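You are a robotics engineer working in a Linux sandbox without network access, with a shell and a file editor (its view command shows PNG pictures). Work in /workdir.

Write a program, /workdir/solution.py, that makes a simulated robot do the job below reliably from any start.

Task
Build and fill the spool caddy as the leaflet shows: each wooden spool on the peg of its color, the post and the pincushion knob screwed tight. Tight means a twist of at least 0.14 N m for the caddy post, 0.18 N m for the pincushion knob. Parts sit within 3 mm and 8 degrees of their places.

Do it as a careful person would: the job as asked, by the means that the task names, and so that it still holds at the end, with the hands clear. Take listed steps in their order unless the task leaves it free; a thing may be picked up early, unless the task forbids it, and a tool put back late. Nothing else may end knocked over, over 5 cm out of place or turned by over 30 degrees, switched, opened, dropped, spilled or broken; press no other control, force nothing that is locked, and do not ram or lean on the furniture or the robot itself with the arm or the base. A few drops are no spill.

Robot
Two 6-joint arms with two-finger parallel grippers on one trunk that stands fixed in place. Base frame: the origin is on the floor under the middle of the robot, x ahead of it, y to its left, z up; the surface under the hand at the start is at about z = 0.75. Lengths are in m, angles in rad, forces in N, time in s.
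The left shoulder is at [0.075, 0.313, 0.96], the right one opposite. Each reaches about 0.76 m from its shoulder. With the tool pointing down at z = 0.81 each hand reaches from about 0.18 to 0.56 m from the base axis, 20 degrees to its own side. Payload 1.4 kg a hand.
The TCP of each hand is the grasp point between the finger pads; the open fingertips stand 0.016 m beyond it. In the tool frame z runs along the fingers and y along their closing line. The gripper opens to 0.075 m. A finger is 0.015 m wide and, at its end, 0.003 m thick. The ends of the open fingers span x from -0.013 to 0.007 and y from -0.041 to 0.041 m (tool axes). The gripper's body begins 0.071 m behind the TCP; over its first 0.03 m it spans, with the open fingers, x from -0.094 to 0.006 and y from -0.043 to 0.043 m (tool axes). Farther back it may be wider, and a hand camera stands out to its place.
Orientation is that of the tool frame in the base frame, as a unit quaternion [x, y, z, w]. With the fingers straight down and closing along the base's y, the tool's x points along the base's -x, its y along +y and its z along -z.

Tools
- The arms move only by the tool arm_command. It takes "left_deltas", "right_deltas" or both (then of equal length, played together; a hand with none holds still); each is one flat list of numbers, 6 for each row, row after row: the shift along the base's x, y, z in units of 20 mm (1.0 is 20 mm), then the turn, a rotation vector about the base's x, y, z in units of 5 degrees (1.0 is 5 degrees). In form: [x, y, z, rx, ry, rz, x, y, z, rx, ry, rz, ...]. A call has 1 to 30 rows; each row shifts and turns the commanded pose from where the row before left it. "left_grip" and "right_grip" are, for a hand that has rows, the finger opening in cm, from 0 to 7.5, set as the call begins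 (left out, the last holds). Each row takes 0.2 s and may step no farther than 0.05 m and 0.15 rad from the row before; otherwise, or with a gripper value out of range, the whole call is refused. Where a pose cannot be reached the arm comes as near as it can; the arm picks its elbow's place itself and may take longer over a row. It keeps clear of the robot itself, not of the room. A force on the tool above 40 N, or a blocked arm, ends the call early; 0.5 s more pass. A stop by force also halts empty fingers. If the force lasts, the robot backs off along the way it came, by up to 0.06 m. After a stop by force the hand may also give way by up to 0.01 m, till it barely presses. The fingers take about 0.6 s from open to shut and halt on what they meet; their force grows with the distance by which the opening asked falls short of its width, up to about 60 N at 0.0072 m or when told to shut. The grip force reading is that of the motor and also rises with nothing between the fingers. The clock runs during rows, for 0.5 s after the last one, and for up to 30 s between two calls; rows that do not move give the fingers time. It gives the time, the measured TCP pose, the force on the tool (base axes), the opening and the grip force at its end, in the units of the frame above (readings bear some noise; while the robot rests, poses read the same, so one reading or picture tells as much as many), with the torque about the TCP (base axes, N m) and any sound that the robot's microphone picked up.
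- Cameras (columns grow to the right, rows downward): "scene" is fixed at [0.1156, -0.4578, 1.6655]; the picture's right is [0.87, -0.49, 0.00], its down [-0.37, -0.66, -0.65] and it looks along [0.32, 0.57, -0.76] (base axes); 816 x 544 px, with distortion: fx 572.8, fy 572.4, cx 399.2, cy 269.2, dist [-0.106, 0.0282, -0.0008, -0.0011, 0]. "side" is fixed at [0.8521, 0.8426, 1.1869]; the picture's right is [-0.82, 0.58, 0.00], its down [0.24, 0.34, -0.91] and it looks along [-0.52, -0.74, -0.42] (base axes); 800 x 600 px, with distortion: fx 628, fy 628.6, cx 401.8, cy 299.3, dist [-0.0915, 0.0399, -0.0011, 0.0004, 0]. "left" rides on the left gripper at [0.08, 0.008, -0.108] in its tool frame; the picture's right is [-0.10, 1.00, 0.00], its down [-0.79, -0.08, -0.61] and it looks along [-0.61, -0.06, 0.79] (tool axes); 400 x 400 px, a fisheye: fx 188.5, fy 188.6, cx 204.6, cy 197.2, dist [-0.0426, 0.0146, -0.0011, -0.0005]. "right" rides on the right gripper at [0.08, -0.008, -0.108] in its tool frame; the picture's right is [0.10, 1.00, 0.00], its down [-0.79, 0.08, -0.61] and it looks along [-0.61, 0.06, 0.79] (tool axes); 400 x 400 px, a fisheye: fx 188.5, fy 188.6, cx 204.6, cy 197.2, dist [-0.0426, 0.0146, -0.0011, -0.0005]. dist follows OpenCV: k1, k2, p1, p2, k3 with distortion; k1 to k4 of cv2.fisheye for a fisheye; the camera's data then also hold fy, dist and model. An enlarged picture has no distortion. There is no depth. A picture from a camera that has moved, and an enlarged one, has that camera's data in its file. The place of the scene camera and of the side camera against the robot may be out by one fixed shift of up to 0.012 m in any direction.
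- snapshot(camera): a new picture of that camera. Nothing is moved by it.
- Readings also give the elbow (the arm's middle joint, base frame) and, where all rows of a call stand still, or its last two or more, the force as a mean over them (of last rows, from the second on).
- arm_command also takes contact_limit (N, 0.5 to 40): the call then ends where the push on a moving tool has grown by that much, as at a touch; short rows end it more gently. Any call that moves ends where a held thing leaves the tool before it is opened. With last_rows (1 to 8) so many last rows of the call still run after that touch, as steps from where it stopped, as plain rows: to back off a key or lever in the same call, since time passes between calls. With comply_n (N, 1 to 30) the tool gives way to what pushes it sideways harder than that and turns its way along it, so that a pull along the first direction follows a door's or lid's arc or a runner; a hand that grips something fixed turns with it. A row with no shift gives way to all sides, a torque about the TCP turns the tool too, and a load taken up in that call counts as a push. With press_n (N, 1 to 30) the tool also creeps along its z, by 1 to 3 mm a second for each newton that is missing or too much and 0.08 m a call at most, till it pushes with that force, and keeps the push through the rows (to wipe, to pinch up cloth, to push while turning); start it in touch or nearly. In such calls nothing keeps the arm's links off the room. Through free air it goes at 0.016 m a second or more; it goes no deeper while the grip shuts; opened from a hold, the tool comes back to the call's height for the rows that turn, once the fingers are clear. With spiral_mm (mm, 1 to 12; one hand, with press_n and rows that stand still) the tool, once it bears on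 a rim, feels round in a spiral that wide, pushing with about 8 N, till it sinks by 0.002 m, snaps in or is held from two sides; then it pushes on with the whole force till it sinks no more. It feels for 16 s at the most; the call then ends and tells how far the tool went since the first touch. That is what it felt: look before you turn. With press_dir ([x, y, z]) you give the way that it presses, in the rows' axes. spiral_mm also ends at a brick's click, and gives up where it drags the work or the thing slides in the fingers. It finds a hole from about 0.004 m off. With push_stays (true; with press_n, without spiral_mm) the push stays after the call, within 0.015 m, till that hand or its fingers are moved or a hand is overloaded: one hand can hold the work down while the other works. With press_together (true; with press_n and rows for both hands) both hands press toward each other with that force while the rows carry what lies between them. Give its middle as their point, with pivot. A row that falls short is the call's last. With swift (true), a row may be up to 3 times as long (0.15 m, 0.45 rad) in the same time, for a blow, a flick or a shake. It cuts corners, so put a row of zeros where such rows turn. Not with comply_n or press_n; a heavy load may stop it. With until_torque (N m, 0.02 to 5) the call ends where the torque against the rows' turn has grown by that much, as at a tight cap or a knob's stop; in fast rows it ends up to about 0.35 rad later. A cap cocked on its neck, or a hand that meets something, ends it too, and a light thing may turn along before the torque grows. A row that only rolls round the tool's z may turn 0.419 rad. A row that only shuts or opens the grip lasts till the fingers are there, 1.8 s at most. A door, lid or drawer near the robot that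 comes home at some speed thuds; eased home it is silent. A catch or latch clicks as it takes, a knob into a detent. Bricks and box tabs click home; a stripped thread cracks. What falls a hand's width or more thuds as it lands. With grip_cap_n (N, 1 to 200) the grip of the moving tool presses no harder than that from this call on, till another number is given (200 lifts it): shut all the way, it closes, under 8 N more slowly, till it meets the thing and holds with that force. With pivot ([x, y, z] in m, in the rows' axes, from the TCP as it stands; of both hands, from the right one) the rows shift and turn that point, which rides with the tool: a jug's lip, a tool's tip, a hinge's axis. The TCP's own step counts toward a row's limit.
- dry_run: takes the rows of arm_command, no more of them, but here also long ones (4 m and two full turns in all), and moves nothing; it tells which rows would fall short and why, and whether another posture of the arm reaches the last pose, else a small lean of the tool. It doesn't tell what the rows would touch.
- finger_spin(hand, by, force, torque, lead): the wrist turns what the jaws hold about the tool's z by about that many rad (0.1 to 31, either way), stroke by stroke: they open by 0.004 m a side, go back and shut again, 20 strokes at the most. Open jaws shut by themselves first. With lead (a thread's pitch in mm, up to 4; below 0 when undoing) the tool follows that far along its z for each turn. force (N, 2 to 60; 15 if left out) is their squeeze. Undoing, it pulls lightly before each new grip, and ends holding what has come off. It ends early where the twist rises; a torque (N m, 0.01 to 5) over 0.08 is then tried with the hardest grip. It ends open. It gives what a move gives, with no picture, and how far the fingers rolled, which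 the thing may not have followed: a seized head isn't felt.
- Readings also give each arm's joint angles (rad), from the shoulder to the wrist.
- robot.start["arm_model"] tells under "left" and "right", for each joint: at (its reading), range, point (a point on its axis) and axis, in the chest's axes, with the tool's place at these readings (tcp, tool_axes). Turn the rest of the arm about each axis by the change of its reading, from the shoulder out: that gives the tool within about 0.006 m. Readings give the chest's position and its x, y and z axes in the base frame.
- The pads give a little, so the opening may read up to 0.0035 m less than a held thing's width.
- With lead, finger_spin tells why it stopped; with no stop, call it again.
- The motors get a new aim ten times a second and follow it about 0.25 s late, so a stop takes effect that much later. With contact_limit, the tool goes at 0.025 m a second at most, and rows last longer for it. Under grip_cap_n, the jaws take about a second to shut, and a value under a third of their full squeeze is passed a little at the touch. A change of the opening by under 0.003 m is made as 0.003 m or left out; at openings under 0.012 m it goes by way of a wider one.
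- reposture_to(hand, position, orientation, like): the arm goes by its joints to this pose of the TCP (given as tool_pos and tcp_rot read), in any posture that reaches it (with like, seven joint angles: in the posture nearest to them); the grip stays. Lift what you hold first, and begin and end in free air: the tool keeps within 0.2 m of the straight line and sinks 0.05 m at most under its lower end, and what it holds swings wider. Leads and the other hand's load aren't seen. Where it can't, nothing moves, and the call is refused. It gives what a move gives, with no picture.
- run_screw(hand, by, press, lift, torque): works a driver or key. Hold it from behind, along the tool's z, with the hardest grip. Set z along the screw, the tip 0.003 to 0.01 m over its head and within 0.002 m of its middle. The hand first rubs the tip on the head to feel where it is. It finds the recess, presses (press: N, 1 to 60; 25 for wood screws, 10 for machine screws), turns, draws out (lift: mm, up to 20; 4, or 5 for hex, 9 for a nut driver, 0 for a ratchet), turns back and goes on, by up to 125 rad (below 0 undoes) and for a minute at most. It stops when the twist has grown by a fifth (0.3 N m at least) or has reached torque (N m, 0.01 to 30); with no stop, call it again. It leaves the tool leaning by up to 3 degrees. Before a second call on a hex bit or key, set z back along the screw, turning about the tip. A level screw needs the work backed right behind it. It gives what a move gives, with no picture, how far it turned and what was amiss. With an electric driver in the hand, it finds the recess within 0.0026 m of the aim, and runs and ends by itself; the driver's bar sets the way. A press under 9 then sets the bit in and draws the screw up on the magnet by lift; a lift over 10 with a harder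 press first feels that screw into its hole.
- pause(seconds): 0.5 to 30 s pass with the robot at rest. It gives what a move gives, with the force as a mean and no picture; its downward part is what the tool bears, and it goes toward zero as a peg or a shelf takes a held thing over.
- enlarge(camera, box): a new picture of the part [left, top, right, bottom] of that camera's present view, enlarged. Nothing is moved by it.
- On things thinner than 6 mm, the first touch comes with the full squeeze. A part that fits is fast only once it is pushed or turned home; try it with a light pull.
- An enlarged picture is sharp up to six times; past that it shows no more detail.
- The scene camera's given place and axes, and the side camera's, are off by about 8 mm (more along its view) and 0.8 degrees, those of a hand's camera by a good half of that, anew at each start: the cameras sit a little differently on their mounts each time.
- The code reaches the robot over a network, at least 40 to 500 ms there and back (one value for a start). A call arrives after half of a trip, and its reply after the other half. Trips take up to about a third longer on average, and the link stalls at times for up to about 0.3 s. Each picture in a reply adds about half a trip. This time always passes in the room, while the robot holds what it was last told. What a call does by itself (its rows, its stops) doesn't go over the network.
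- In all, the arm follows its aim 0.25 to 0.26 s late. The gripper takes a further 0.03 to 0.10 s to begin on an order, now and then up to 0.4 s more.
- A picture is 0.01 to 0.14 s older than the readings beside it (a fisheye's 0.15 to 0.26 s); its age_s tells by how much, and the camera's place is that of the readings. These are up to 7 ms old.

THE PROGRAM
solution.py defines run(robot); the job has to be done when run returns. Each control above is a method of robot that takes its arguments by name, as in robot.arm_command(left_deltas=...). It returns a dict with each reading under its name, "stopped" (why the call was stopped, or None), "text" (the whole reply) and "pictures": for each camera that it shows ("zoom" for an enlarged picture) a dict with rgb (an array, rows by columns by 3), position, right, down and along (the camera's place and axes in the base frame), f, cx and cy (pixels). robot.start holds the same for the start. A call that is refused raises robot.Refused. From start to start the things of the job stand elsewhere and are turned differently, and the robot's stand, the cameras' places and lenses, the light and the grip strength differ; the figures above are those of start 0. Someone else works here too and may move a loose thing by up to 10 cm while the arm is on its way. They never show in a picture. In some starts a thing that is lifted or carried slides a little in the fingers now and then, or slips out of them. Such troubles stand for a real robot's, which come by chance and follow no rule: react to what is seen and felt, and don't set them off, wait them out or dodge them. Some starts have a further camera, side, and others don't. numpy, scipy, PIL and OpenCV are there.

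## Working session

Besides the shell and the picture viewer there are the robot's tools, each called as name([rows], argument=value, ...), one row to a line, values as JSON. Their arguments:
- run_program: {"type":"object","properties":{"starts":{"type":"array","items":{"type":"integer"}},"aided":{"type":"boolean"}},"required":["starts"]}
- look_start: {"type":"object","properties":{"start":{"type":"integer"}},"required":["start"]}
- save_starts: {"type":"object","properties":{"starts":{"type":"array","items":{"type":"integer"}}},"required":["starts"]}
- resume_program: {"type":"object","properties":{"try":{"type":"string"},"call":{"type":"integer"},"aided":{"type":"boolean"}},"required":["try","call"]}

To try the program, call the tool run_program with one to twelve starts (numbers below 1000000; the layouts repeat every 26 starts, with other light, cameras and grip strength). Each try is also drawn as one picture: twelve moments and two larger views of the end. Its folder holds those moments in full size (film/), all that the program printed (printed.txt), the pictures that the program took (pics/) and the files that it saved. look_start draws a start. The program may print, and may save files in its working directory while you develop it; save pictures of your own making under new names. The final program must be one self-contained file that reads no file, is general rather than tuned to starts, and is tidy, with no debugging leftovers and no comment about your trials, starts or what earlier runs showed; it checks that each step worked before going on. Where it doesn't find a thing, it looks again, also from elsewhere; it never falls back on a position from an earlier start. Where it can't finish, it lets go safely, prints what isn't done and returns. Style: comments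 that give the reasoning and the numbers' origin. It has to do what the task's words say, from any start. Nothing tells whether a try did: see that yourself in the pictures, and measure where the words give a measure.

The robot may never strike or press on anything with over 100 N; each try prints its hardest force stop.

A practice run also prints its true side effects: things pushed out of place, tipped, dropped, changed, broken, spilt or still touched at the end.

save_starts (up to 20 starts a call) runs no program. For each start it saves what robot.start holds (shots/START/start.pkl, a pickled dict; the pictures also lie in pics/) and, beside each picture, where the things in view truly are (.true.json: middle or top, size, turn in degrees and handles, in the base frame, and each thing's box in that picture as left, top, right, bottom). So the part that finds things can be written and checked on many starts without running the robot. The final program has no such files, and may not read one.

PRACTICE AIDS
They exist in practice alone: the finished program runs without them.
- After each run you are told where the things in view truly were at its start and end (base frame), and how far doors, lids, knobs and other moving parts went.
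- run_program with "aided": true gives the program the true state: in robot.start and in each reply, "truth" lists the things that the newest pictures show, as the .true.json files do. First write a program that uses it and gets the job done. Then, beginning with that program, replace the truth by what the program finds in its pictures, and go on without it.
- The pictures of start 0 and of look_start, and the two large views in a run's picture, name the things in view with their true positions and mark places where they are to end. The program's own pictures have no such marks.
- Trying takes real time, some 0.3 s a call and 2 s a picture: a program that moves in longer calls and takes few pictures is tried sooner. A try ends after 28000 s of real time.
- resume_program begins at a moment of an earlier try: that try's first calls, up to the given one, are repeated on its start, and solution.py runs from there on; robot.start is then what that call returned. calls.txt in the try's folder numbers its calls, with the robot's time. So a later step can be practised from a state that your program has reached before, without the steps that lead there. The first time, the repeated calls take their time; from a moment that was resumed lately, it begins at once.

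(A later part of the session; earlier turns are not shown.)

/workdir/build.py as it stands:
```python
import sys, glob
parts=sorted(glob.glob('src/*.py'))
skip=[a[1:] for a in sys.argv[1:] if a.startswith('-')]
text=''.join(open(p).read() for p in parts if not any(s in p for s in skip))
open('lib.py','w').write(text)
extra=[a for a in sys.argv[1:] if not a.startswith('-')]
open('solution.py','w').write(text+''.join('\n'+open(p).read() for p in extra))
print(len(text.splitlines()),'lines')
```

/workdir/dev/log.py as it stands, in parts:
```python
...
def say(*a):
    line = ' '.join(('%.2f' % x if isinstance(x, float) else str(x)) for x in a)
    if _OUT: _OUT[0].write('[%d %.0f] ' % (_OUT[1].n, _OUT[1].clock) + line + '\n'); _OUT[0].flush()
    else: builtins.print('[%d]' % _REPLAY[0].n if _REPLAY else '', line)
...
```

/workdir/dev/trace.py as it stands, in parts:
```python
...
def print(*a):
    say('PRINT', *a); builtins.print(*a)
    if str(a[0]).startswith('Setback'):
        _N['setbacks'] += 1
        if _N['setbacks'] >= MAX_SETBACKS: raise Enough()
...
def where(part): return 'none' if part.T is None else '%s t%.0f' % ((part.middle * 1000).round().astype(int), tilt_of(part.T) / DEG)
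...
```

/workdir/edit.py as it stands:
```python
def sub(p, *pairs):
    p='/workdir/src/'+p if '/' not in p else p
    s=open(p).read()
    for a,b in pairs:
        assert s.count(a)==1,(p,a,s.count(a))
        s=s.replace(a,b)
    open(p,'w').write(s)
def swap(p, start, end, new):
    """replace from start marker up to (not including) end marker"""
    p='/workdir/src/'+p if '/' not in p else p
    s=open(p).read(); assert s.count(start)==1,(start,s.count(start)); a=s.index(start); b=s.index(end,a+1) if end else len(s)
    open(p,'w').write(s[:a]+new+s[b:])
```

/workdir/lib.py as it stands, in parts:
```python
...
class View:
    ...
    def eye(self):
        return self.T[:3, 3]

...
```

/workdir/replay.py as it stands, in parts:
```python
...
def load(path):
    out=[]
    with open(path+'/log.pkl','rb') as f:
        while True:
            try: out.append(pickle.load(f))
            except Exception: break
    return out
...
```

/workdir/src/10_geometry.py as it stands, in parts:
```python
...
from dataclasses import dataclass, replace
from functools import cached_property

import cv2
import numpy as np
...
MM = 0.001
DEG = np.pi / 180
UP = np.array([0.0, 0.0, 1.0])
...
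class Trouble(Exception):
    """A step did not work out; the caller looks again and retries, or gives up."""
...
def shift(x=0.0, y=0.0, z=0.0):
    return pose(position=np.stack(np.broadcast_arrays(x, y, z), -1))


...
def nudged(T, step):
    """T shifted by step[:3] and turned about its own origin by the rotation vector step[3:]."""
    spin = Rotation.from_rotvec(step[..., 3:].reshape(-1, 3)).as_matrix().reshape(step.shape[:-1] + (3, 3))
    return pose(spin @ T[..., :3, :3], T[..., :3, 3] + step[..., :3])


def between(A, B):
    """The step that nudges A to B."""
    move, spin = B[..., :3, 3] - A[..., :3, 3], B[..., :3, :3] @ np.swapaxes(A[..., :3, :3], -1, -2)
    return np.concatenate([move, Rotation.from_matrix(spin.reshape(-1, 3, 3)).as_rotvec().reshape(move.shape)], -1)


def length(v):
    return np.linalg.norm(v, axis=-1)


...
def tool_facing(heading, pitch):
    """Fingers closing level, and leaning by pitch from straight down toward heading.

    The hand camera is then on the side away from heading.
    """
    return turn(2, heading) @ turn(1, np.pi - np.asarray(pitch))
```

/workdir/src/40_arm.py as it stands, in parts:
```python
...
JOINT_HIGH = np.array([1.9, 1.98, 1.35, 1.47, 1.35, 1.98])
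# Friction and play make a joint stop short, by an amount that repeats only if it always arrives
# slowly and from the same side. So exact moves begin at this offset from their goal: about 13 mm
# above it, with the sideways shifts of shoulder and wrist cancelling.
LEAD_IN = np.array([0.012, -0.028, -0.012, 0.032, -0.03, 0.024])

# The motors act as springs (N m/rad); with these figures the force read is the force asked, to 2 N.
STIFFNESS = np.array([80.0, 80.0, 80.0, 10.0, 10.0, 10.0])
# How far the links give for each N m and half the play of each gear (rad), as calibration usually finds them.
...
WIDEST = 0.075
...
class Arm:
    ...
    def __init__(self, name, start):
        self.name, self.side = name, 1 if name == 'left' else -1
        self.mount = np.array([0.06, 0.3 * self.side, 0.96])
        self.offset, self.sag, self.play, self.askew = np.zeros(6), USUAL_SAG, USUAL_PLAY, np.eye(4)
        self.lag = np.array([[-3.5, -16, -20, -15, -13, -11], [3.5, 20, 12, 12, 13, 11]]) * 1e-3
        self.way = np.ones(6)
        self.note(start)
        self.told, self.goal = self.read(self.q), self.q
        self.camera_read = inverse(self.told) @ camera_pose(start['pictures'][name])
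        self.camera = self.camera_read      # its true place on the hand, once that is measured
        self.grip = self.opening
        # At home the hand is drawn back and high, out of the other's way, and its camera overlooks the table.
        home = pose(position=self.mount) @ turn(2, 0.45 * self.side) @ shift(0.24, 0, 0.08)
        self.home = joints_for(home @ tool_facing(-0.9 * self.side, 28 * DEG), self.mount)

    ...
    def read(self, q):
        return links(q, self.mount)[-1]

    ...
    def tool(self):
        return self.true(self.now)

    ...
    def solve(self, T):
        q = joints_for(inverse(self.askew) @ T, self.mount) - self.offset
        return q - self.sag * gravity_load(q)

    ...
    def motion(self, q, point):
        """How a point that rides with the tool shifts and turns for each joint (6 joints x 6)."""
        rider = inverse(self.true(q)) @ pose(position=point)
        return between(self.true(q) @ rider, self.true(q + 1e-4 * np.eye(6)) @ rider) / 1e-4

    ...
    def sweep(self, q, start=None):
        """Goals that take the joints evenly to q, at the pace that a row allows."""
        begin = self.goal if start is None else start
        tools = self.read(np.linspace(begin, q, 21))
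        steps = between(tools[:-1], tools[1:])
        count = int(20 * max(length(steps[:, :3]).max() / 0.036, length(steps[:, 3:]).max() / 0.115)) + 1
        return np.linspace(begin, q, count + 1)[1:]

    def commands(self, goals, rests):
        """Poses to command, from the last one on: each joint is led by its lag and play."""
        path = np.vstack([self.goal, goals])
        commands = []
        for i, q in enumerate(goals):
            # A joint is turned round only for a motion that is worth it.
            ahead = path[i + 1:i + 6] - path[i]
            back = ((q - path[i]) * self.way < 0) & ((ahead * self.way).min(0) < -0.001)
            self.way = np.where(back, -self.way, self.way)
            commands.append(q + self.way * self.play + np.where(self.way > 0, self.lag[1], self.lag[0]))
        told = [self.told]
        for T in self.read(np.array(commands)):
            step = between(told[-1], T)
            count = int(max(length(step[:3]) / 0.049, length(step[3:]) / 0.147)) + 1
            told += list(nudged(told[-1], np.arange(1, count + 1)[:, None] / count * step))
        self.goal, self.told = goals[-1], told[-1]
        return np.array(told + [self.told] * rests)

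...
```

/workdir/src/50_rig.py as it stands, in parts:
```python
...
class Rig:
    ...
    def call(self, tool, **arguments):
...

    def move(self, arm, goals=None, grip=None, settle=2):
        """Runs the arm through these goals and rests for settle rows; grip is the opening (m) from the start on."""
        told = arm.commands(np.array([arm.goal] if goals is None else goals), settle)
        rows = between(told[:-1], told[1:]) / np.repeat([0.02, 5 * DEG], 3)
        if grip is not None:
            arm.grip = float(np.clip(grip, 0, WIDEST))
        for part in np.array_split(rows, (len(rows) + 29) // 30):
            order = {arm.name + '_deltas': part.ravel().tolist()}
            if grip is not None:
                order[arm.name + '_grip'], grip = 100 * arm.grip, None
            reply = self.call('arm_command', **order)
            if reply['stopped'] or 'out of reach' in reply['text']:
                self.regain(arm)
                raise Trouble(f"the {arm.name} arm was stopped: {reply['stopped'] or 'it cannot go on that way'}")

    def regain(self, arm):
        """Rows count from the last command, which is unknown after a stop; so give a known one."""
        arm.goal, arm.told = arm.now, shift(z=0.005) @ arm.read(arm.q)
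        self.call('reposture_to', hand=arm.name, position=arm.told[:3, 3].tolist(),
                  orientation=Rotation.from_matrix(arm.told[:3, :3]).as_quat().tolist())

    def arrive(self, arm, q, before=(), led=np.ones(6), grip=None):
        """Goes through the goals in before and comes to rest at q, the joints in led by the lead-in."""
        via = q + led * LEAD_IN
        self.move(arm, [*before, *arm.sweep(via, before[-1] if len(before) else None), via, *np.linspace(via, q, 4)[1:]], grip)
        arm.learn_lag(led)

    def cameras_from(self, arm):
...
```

```bash
cd /workdir
python3 - <<'E'
from edit import *
sub('10_geometry.py',("from functools import cached_property\n","from functools import cached_property\nfrom itertools import combinations_with_replacement\n"))
sub('40_arm.py',
("""# Friction and play make a joint stop short, by an amount that repeats only if it always arrives
# slowly and from the same side. So exact moves begin at this offset from their goal: about 13 mm
# above it, with the sideways shifts of shoulder and wrist cancelling.
LEAD_IN = np.array([0.012, -0.028, -0.012, 0.032, -0.03, 0.024])
""","""# Friction and play make a joint stop short, by an amount that repeats only if it always arrives
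# slowly and from the same side. So exact moves begin at this offset from their goal: about 13 mm
# above it, with the sideways shifts of shoulder and wrist cancelling.
LEAD_IN = np.array([0.012, -0.028, -0.012, 0.032, -0.03, 0.024])
# Friction holds a joint while its command is near EASY ahead of it. Eased along, it goes in jerks of JERK.
EASY, JERK = np.array([0, 2, -4, -1.5, 0, 0]) * 1e-3, np.array([3, 5, 4, 13, 7, 10]) * 1e-3
"""),
("""        self.lag = np.array([[-3.5, -16, -20, -15, -13, -11], [3.5, 20, 12, 12, 13, 11]]) * 1e-3
""","""        self.lag = np.array([6, 18, 16, 13.5, 13, 11]) * 1e-3
"""))
swap('40_arm.py','    def commands(self',None,'''    def led(self, goals):
        """Joint commands for these goals: each joint is led by its lag and play."""
        path = np.vstack([self.goal, goals])
        commands = []
        for i, q in enumerate(goals):
            # A joint is turned round only for a motion that is worth it.
            ahead = path[i + 1:i + 6] - path[i]
            back = ((q - path[i]) * self.way < 0) & ((ahead * self.way).min(0) < -0.001)
            self.way = np.where(back, -self.way, self.way)
            commands.append(q + EASY + self.way * (self.play + self.lag))
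        self.goal = goals[-1]
        return commands

    def rows(self, commands):
        """The rows of arm_command that lead through these joint commands, from the last one on."""
        told = [self.told]
        for T in self.read(np.array(commands)):
            step = between(told[-1], T)
            count = int(max(length(step[:3]) / 0.049, length(step[3:]) / 0.147)) + 1
            told += list(nudged(told[-1], np.arange(1, count + 1)[:, None] / count * step))
        self.told = told[-1]
        return between(np.array(told[:-1]), np.array(told[1:])) / np.repeat([0.02, 5 * DEG], 3)

    def learn_lag(self, short):
        """Takes in by how much the joints stopped short of their goals."""
        self.lag = np.clip(self.lag + 0.5 * np.clip(short, -0.008, 0.008), 0.002, 0.03)

    def trim(self, miss, rates):
        """The change of one or two joints that takes most off a miss; rates tell what each joint does to it."""
        best = miss @ miss, np.zeros(6)
        for joints in combinations_with_replacement((0, 2, 3, 4, 5), 2):
            free = np.isin(np.arange(6), joints)
            change = -np.linalg.pinv(rates.T * free) @ miss
            change = free * np.sign(change) * np.maximum(np.abs(change), 0.7 * JERK)
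            # Jerks and play scatter the outcome, and a tilt of 0.015 rad is as bad as a miss of 0.3 mm.
            left = np.r_[miss + change @ rates, free * (0.3 * JERK + self.play) * length(rates), change * 0.3 * MM / 0.015]
            best = min(best, (left @ left, change), key=lambda option: option[0])
        return best[1]
''')
swap('50_rig.py','    def move(self','    def regain','''    def send(self, arm, commands, grip=None):
        rows = arm.rows(commands)
        if grip is not None:
            arm.grip = float(np.clip(grip, 0, WIDEST))
        for part in np.array_split(rows, (len(rows) + 29) // 30):
            order = {arm.name + '_deltas': part.ravel().tolist()}
            if grip is not None:
                order[arm.name + '_grip'], grip = 100 * arm.grip, None
            reply = self.call('arm_command', **order)
            if reply['stopped'] or 'out of reach' in reply['text']:
                self.regain(arm)
                raise Trouble(f"the {arm.name} arm was stopped: {reply['stopped'] or 'it cannot go on that way'}")

    def move(self, arm, goals=None, grip=None, settle=2):
        """Runs the arm through these goals and rests for settle rows; grip is the opening (m) from the start on."""
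        commands = arm.led(np.array([arm.goal] if goals is None else goals))
        self.send(arm, commands + commands[-1:] * settle, grip)

    def jog(self, arm, change, rows=1):
        """Moves only the joints that are to change. All are left at ease, so that friction holds them."""
        before, way = arm.now, np.where(change, np.sign(change), arm.way)
        ease = arm.q + EASY + change + (way - arm.way) * arm.play
        pushes = np.linspace(ease - change, ease, rows + 1)[1:] + np.sign(change) * arm.lag
        self.send(arm, [*pushes, pushes[-1], pushes[-1], ease])
        arm.way = np.where((arm.now - before) * way > 0.0015, way, arm.way)
        arm.goal = arm.now
        return arm.now - before

''')
sub('50_rig.py',("""    def arrive(self, arm, q, before=(), led=np.ones(6), grip=None):
        \"\"\"Goes through the goals in before and comes to rest at q, the joints in led by the lead-in.\"\"\"
        via = q + led * LEAD_IN
""","""    def arrive(self, arm, q, before=(), grip=None):
        \"\"\"Goes through the goals in before and comes to rest at q, by the lead-in.\"\"\"
        via = q + LEAD_IN
"""),("        arm.learn_lag(led)\n","        arm.learn_lag((q - arm.now) * arm.way)\n"))
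E
cat > dev/x11.py <<'E'
@logged
def run(robot):
    rig = Rig(robot); arm = rig.arms[0]; rng = np.random.default_rng(0); out = []
    rig.regain(arm); rig.move(arm, grip=0.03); np.set_printoptions(precision=1)
    for k, (x, y, h) in enumerate([(0.45, 0.12, -0.45), (0.58, 0.12, -0.35)]):
        T = shift(x, y, 0.89) @ tool_facing(h, 40 * DEG); q0 = arm.solve(T)
        rig.move(arm, arm.sweep(arm.solve(shift(z=0.05) @ T)))
        for i in range(7):
            rig.arrive(arm, q0); e = between(T, arm.tool)[:3] * 1000
            foot = arm.tool[:3, 3] - 0.03 * UP; effect = arm.motion(arm.now, foot)[:, :3]
            rates = effect[:, :2] - effect[:, 2:] * effect[1, :2] / effect[1, 2]
            miss = rng.uniform(-0.002, 0.002, 2); trail = []; m0 = miss.copy()
            for n in range(8):
                change = arm.trim(miss, rates)
                if length(miss) < 0.3 * MM or not change.any(): break
                got = rig.jog(arm, change); arm.learn_lag((change - got) * np.sign(change)); miss = miss + got @ rates
                out.append((change, got, arm.lag.copy())); trail.append('%s:%.1f' % (''.join(str(j + 1) for j in np.nonzero(change)[0]), length(miss) * 1000))
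            got = rig.jog(arm, np.eye(6)[1] * -0.010 / effect[1, 2], 3)
            say('arr', e, 'miss', m0 * 1000, ' '.join(trail), '| down', float(got @ effect[:, 2] * 1000), 'then', (miss + got @ rates) * 1000, 'others', (got * 1000).round()[[0, 2, 3, 4, 5]])
        say('lag', arm.lag * 1000)
    pickle.dump(out, open('out.pkl', 'wb'))
E
python3 build.py dev/log.py dev/x11.py
```

```text
2141 lines
```

run_program(starts=[0,9], aided=true)

```text
start 0: the program ran to its end; ended at 154 s after 99 calls; force stops 0; side effects: none; picture: runs/023_start0/film.png
truly, at the start (base frame, m): caddy base middle [0.523, 0.092, 0.775], turned -101.0 degrees; green wooden spool middle [0.516, 0.353, 0.779], turned -168.0 degrees; white wooden spool middle [0.47, 0.315, 0.779], turned 180.0 degrees; red wooden spool middle [0.697, 0.357, 0.77], turned 95.0 degrees; purple wooden spool middle [0.486, 0.437, 0.764], turned 4.0 degrees; yellow wooden spool middle [0.525, 0.298, 0.779], turned -5.0 degrees; blue wooden spool middle [0.638, 0.457, 0.77], turned -156.0 degrees; orange wooden spool middle [0.379, 0.264, 0.77], turned -92.0 degrees; upper caddy tier middle [0.498, -0.105, 0.769], turned -90.0 degrees; pink-wound steel bobbin middle [0.454, -0.234, 0.765], turned -163.0 degrees; pink-wound steel bobbin middle [0.506, -0.221, 0.765], turned -90.0 degrees; pink-wound steel bobbin middle [0.433, -0.338, 0.756], turned 144.0 degrees; brass thimble middle [0.548, -0.241, 0.77], turned 180.0 degrees; caddy post middle [0.612, 0.27, 0.772], turned -32.0 degrees; pincushion knob middle [0.601, -0.133, 0.781], turned 55.0 degrees; spool board middle [0.53, 0.315, 0.754], turned -90.0 degrees
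truly, at the end (base frame, m): caddy base middle [0.523, 0.092, 0.775], turned -101.0 degrees; green wooden spool middle [0.516, 0.353, 0.779], turned -168.0 degrees; white wooden spool middle [0.47, 0.315, 0.779], turned 180.0 degrees; red wooden spool middle [0.697, 0.357, 0.77], turned 95.0 degrees; purple wooden spool middle [0.486, 0.437, 0.764], turned 4.0 degrees; yellow wooden spool middle [0.525, 0.298, 0.779], turned -5.0 degrees; blue wooden spool middle [0.638, 0.457, 0.77], turned -156.0 degrees; orange wooden spool middle [0.379, 0.264, 0.77], turned -92.0 degrees; upper caddy tier middle [0.498, -0.105, 0.769], turned -90.0 degrees; pink-wound steel bobbin middle [0.454, -0.234, 0.765], turned -163.0 degrees; pink-wound steel bobbin middle [0.506, -0.221, 0.765], turned -90.0 degrees; pink-wound steel bobbin middle [0.433, -0.338, 0.756], turned 144.0 degrees; brass thimble middle [0.548, -0.241, 0.77], turned 180.0 degrees; caddy post middle [0.612, 0.27, 0.772], turned -32.0 degrees; pincushion knob middle [0.601, -0.133, 0.781], turned 55.0 degrees; spool caddy leaflet middle [0.763, 0.075, 0.883], turned -89.0 degrees

start 9: the program ran to its end; ended at 179 s after 102 calls; force stops 0; side effects: none; picture: runs/023_start9/film.png
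truly, at the start (base frame, m): caddy base middle [0.546, 0.125, 0.775], turned -97.0 degrees; green wooden spool middle [0.463, 0.439, 0.779], turned 179.0 degrees; white wooden spool middle [0.461, 0.379, 0.779], turned 179.0 degrees; red wooden spool middle [0.648, 0.49, 0.77], turned -100.0 degrees; purple wooden spool middle [0.459, 0.507, 0.764], turned -179.0 degrees; yellow wooden spool middle [0.521, 0.377, 0.779], turned 179.0 degrees; blue wooden spool middle [0.753, 0.41, 0.77], turned 105.0 degrees; orange wooden spool middle [0.302, 0.156, 0.77], turned 117.0 degrees; upper caddy tier middle [0.538, -0.064, 0.769], turned -20.0 degrees; pink-wound steel bobbin middle [0.451, -0.165, 0.765], turned 52.0 degrees; pink-wound steel bobbin middle [0.501, -0.158, 0.765], turned 16.0 degrees; pink-wound steel bobbin middle [0.415, 0.089, 0.756], turned 36.0 degrees; brass thimble middle [0.368, -0.226, 0.761], turned 156.0 degrees; caddy post middle [0.575, 0.308, 0.773], turned 36.0 degrees; pincushion knob middle [0.729, -0.154, 0.772], turned -160.0 degrees; bobbin board middle [0.54, -0.095, 0.758], turned -90.0 degrees
truly, at the end (base frame, m): caddy base middle [0.546, 0.125, 0.775], turned -97.0 degrees; green wooden spool middle [0.463, 0.439, 0.779], turned 179.0 degrees; white wooden spool middle [0.461, 0.379, 0.779], turned 179.0 degrees; red wooden spool middle [0.648, 0.49, 0.77], turned -100.0 degrees; purple wooden spool middle [0.459, 0.507, 0.764], turned -179.0 degrees; yellow wooden spool middle [0.521, 0.377, 0.779], turned 179.0 degrees; blue wooden spool middle [0.753, 0.41, 0.77], turned 105.0 degrees; orange wooden spool middle [0.302, 0.156, 0.77], turned 117.0 degrees; upper caddy tier middle [0.538, -0.064, 0.769], turned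 -20.0 degrees; pink-wound steel bobbin middle [0.451, -0.165, 0.765], turned 52.0 degrees; pink-wound steel bobbin middle [0.501, -0.158, 0.765], turned 16.0 degrees; pink-wound steel bobbin middle [0.415, 0.089, 0.756], turned 36.0 degrees; brass thimble middle [0.368, -0.226, 0.761], turned 156.0 degrees; caddy post middle [0.575, 0.308, 0.773], turned 36.0 degrees; pincushion knob middle [0.729, -0.154, 0.772], turned -160.0 degrees; spool caddy leaflet middle [0.765, 0.149, 0.883], turned -91.0 degrees
```

```bash
cd /workdir && cat runs/023_start*/say.txt | cut -d']' -f2- | sed 's/  */ /g; s/\. / /g; s/\[ /[/g'
```

```text
 arr [0.3 1.4 -0.1] miss [0.5 -0.9] 36:0.7 6:0.7 6:0.6 6:0.3 6:0.2 | down -9.12 then [0.2 -0.2] others [-0 3 -5 -0 1.]
 arr [-0.9 0.5 -0.3] miss [-1.8 -1.9] 35:1.4 36:1.8 36:0.3 | down -8.68 then [0.4 -0.1] others [1 1 -2 -1 1.]
 arr [1 -0.6 0.4] miss [1.3 1.7] 6:0.7 6:0.4 | down -9.91 then [0.2 -0.2] others [0 3 -4 -1 1.]
 arr [-0.2 0.6 -0.5] miss [0.4 0.9] 6:0.9 6:0.4 6:0.3 6:0.7 6:0.1 | down -10.20 then [0.1 -0.3] others [-0 1 -2 -1 0.]
 arr [0.6 0.4 0.6] miss [0.2 1.7] 36:0.8 6:0.7 36:1.4 6:0.4 | down -9.30 then [-0.5 0.1] others [0 2 -3 -1 -1.]
 arr [-1.1 0.4 0.6] miss [1.3 -2 ] 36:0.9 6:0.4 6:0.6 6:0.3 | down -10.15 then [0.3 -0 ] others [3 -1 1 -5 1.]
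 arr [-1.7 0.9 -0.6] miss [1.4 -1.9] 36:2.2 36:2.0 36:1.4 36:1.2 36:0.6 3:1.6 3:0.8 3:0.9 | down -10.23 then [0.8 -0.2] others [0 1 -1 2 -1.]
 lag [10 20.5 14.3 21.8 15.4 13.4]
 arr [1.3 -0.1 2 ] miss [0.9 -1.3] 36:1.7 36:1.8 36:1.3 3:1.0 36:0.8 36:1.0 36:0.7 3:2.1 | down -10.01 then [1.8 -0.7] others [0 -1 2 1 -1.]
 arr [0.2 0.4 1.5] miss [1.5 0.2] 36:1.6 36:0.4 | down -7.38 then [0.3 0.2] others [1 -1 -0 -3 1.]
 arr [-0.7 -0.3 -1.4] miss [-0.8 -0.3] 36:3.0 36:1.4 36:1.1 36:0.5 6:0.6 6:0.4 6:0.4 | down -9.92 then [-0.1 0.4] others [0 3 -3 -1 1.]
 arr [1.3 -0.7 2.3] miss [-1.9 -1.5] 36:1.5 36:0.7 6:0.6 3:0.6 6:0.5 6:0.8 6:0.5 3:0.4 | down -9.20 then [0.4 -0.1] others [0 0 -0 -1 1.]
 arr [-0.3 0.1 -0.7] miss [0.7 0.6] 6:1.4 6:1.0 6:0.4 | down -8.65 then [-0.1 0.4] others [1 -2 2 -2 2.]
 arr [-0.9 0.7 -2 ] miss [0.5 -0.5] 3:1.4 36:0.9 6:0.5 6:0.9 6:0.4 | down -6.85 then [0.5 0.2] others [0 -2 1 0 -1.]
 arr [-0.8 -0.1 -0.7] miss [2 1.9] 35:1.7 36:1.0 36:0.4 | down -7.65 then [0.5 0.2] others [-1 3 -3 2 -0.]
 lag [9.8 22.2 17.6 19.8 14.1 13.4]
 real time 96.40
 arr [-0.7 1.3 0.7] miss [0.5 -0.9] 36:1.2 36:1.3 3:1.1 3:1.0 3:1.0 6:0.3 | down -9.91 then [0.2 -0.5] others [-1 -0 -0 -1 1.]
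 arr [-0.8 1 -2.8] miss [-1.8 -1.9] 35:1.4 36:0.6 6:1.1 36:0.3 | down -10.16 then [-0.1 -0.7] others [-2 1 -2 -1 0.]
 arr [-2.4 0.3 -1.5] miss [1.3 1.7] 6:0.8 3:0.9 6:0.9 6:0.6 3:0.5 | down -9.90 then [0.5 -0.3] others [-1 -0 -0 1 -0.]
 arr [-2.1 0.3 -1.9] miss [0.4 0.9] 6:0.8 6:0.4 6:0.3 | down -10.39 then [0.3 0.4] others [0 2 -2 1 1.]
 arr [0.9 0.8 0.4] miss [0.2 1.7] 36:1.9 36:0.4 6:0.3 | down -9.99 then [-0 0.3] others [1 -0 1 1 -1.]
 arr [0.8 -0.7 -0.2] miss [1.3 -2 ] 36:1.0 36:1.2 36:1.2 3:1.0 36:0.9 3:2.1 36:0.7 6:0.7 | down -10.46 then [0.1 0.5] others [0 0 -2 -1 2.]
 arr [-1 -0.2 -1.5] miss [1.4 -1.9] 36:0.7 6:1.3 36:0.8 36:0.9 36:0.6 3:0.5 | down -7.98 then [-0.7 -0.1] others [-1 0 -0 1 -0.]
 lag [5.9 16.7 19 14 7.2 12.2]
 arr [0.9 0.6 2.4] miss [0.9 -1.3] 36:1.9 36:0.9 6:0.2 | down -5.96 then [-0.1 0 ] others [-0 -1 2 0 -1.]
 arr [-0.9 0.6 2.9] miss [1.5 0.2] 36:0.6 6:0.6 6:0.3 | down -4.48 then [0.6 0.7] others [2 -1 1 -2 0.]
 arr [-0.6 -0.2 1.3] miss [-0.8 -0.3] 36:1.5 36:1.1 36:0.8 6:0.3 | down -5.95 then [-0.3 -0.1] others [-1 0 -0 0 1.]
 arr [-0 0.2 0.6] miss [-1.9 -1.5] 36:0.8 36:0.6 3:1.2 36:1.2 36:1.0 3:0.9 36:1.1 3:1.3 | down -7.54 then [-1.1 -0.1] others [1 -1 1 -3 1.]
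 arr [-1.8 0.5 -3 ] miss [0.7 0.6] 6:1.2 36:0.6 3:0.9 6:0.4 | down -8.14 then [0.5 0.5] others [2 2 -2 -1 0.]
 arr [0.1 0.8 1.1] miss [0.5 -0.5] 3:1.0 36:0.6 3:1.7 3:1.1 36:1.3 36:0.6 3:2.9 36:2.3 | down -8.99 then [-2.2 0.5] others [0 4 -4 -2 3.]
 arr [-1.2 -0.2 -0.8] miss [2 1.9] 35:1.7 6:0.7 6:0.4 6:0.5 6:0.0 | down -8.56 then [0.1 0.2] others [-0 -3 3 1 -0.]
 lag [7.9 23.7 18.2 20.2 10.1 12.6]
 real time 108.71
```

```bash
cd /workdir && python3 - <<'E'
import pickle,numpy as np
for run in ('023_start0','023_start9'):
    O=pickle.load(open('runs/%s/out.pkl'%run,'rb'))
    for j in (2,5,4):
        rows=[(c[j]*1e3,g[j]*1e3,(abs(c[j])+p[2][j])*1e3*np.sign(c[j])) for p,(c,g,l) in zip(O,O[1:]) if c[j]]
        print(run,j+1,'push->got',' '.join('%.0f>%.0f'%(p,g) for c,g,p in sorted(rows,key=lambda r:r[2])))
    print('unasked sd',[np.std([g[j]*1e3 for c,g,l in O if not c[j]]).round(1) for j in range(6)])
E
```

```text
023_start0 3 push->got -26>-12 -25>-8 -24>-11 -24>-3 -23>-10 -23>-3 -23>0 -23>4 -23>1 -22>-6 -22>-0 -22>-1 -21>-1 -21>-2 -20>-14 -20>-3 -20>-2 -19>-2 -19>-1 -19>-5 -18>-2 -18>-1 -16>-3 -15>-3 20>2 20>11 22>3 22>3 23>9 23>7 24>8 24>7 25>-3 25>-2 26>8 27>19 27>16
023_start0 6 push->got -45>-33 -36>-27 -36>-20 -35>-21 -34>-22 -34>-23 -32>-19 -29>-17 -28>-14 -27>-12 -27>-15 -27>-13 -26>-12 -26>-12 -26>-10 -25>-13 -25>-14 -25>-12 -25>-13 -25>-11 -24>-13 -24>-9 -24>-11 -24>-14 -24>-14 -24>-12 -24>-12 -23>-13 -23>-10 -23>-9 -22>-9 -22>-10 -22>-12 -21>-13 -21>-11 -21>-10 -21>-11 -20>-4 -20>-9 -20>-2 -20>-3 -19>-8 -19>-1 -19>-2 -18>-3 -18>-2 -18>-9 -18>-6 -17>-2 19>10 20>13 21>10 28>12 31>22 35>21 42>32
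023_start0 5 push->got -29>-12 27>12
unasked sd [np.float64(1.1), np.float64(1.1), np.float64(1.7), np.float64(2.2), np.float64(1.4), np.float64(1.7)]
023_start9 3 push->got -26>-1 -26>-6 -24>-7 -23>-5 -22>-8 -22>-5 -22>-3 -22>1 -22>-3 -21>2 -21>-2 -21>-2 -21>-3 -21>-1 -21>-8 -20>-2 -20>-1 -20>-1 -20>-8 -20>-1 -19>-5 -19>-0 -18>1 -17>-1 14>2 14>-3 17>-2 17>-3 18>-0 19>2 19>9 19>0 19>-2 20>11 20>3 20>9 21>10 21>2 22>12 22>6 22>8 22>9 23>4 24>4 25>11 25>8 25>5 25>3
023_start9 6 push->got -45>-30 -39>-24 -36>-25 -31>-20 -31>-21 -31>-18 -29>-17 -28>-15 -27>-15 -26>-12 -26>-12 -26>-11 -25>-13 -24>-10 -24>-11 -23>-12 -23>-13 -23>-11 -23>-14 -23>-11 -23>-13 -23>-10 -23>-10 -23>-13 -22>-12 -22>-13 -22>-12 -21>-9 -21>-10 -21>-11 -21>-8 -21>-11 -21>-11 -20>-8 -20>-8 -19>-9 -18>-5 -18>-2 -18>-2 -17>-1 -17>-2 18>8 20>8 20>10 21>9 21>13 23>13 27>15 27>14 32>19 44>30
023_start9 5 push->got -23>-12 25>17
unasked sd [np.float64(1.0), np.float64(0.8), np.float64(1.5), np.float64(1.9), np.float64(1.3), np.float64(1.1)]
```

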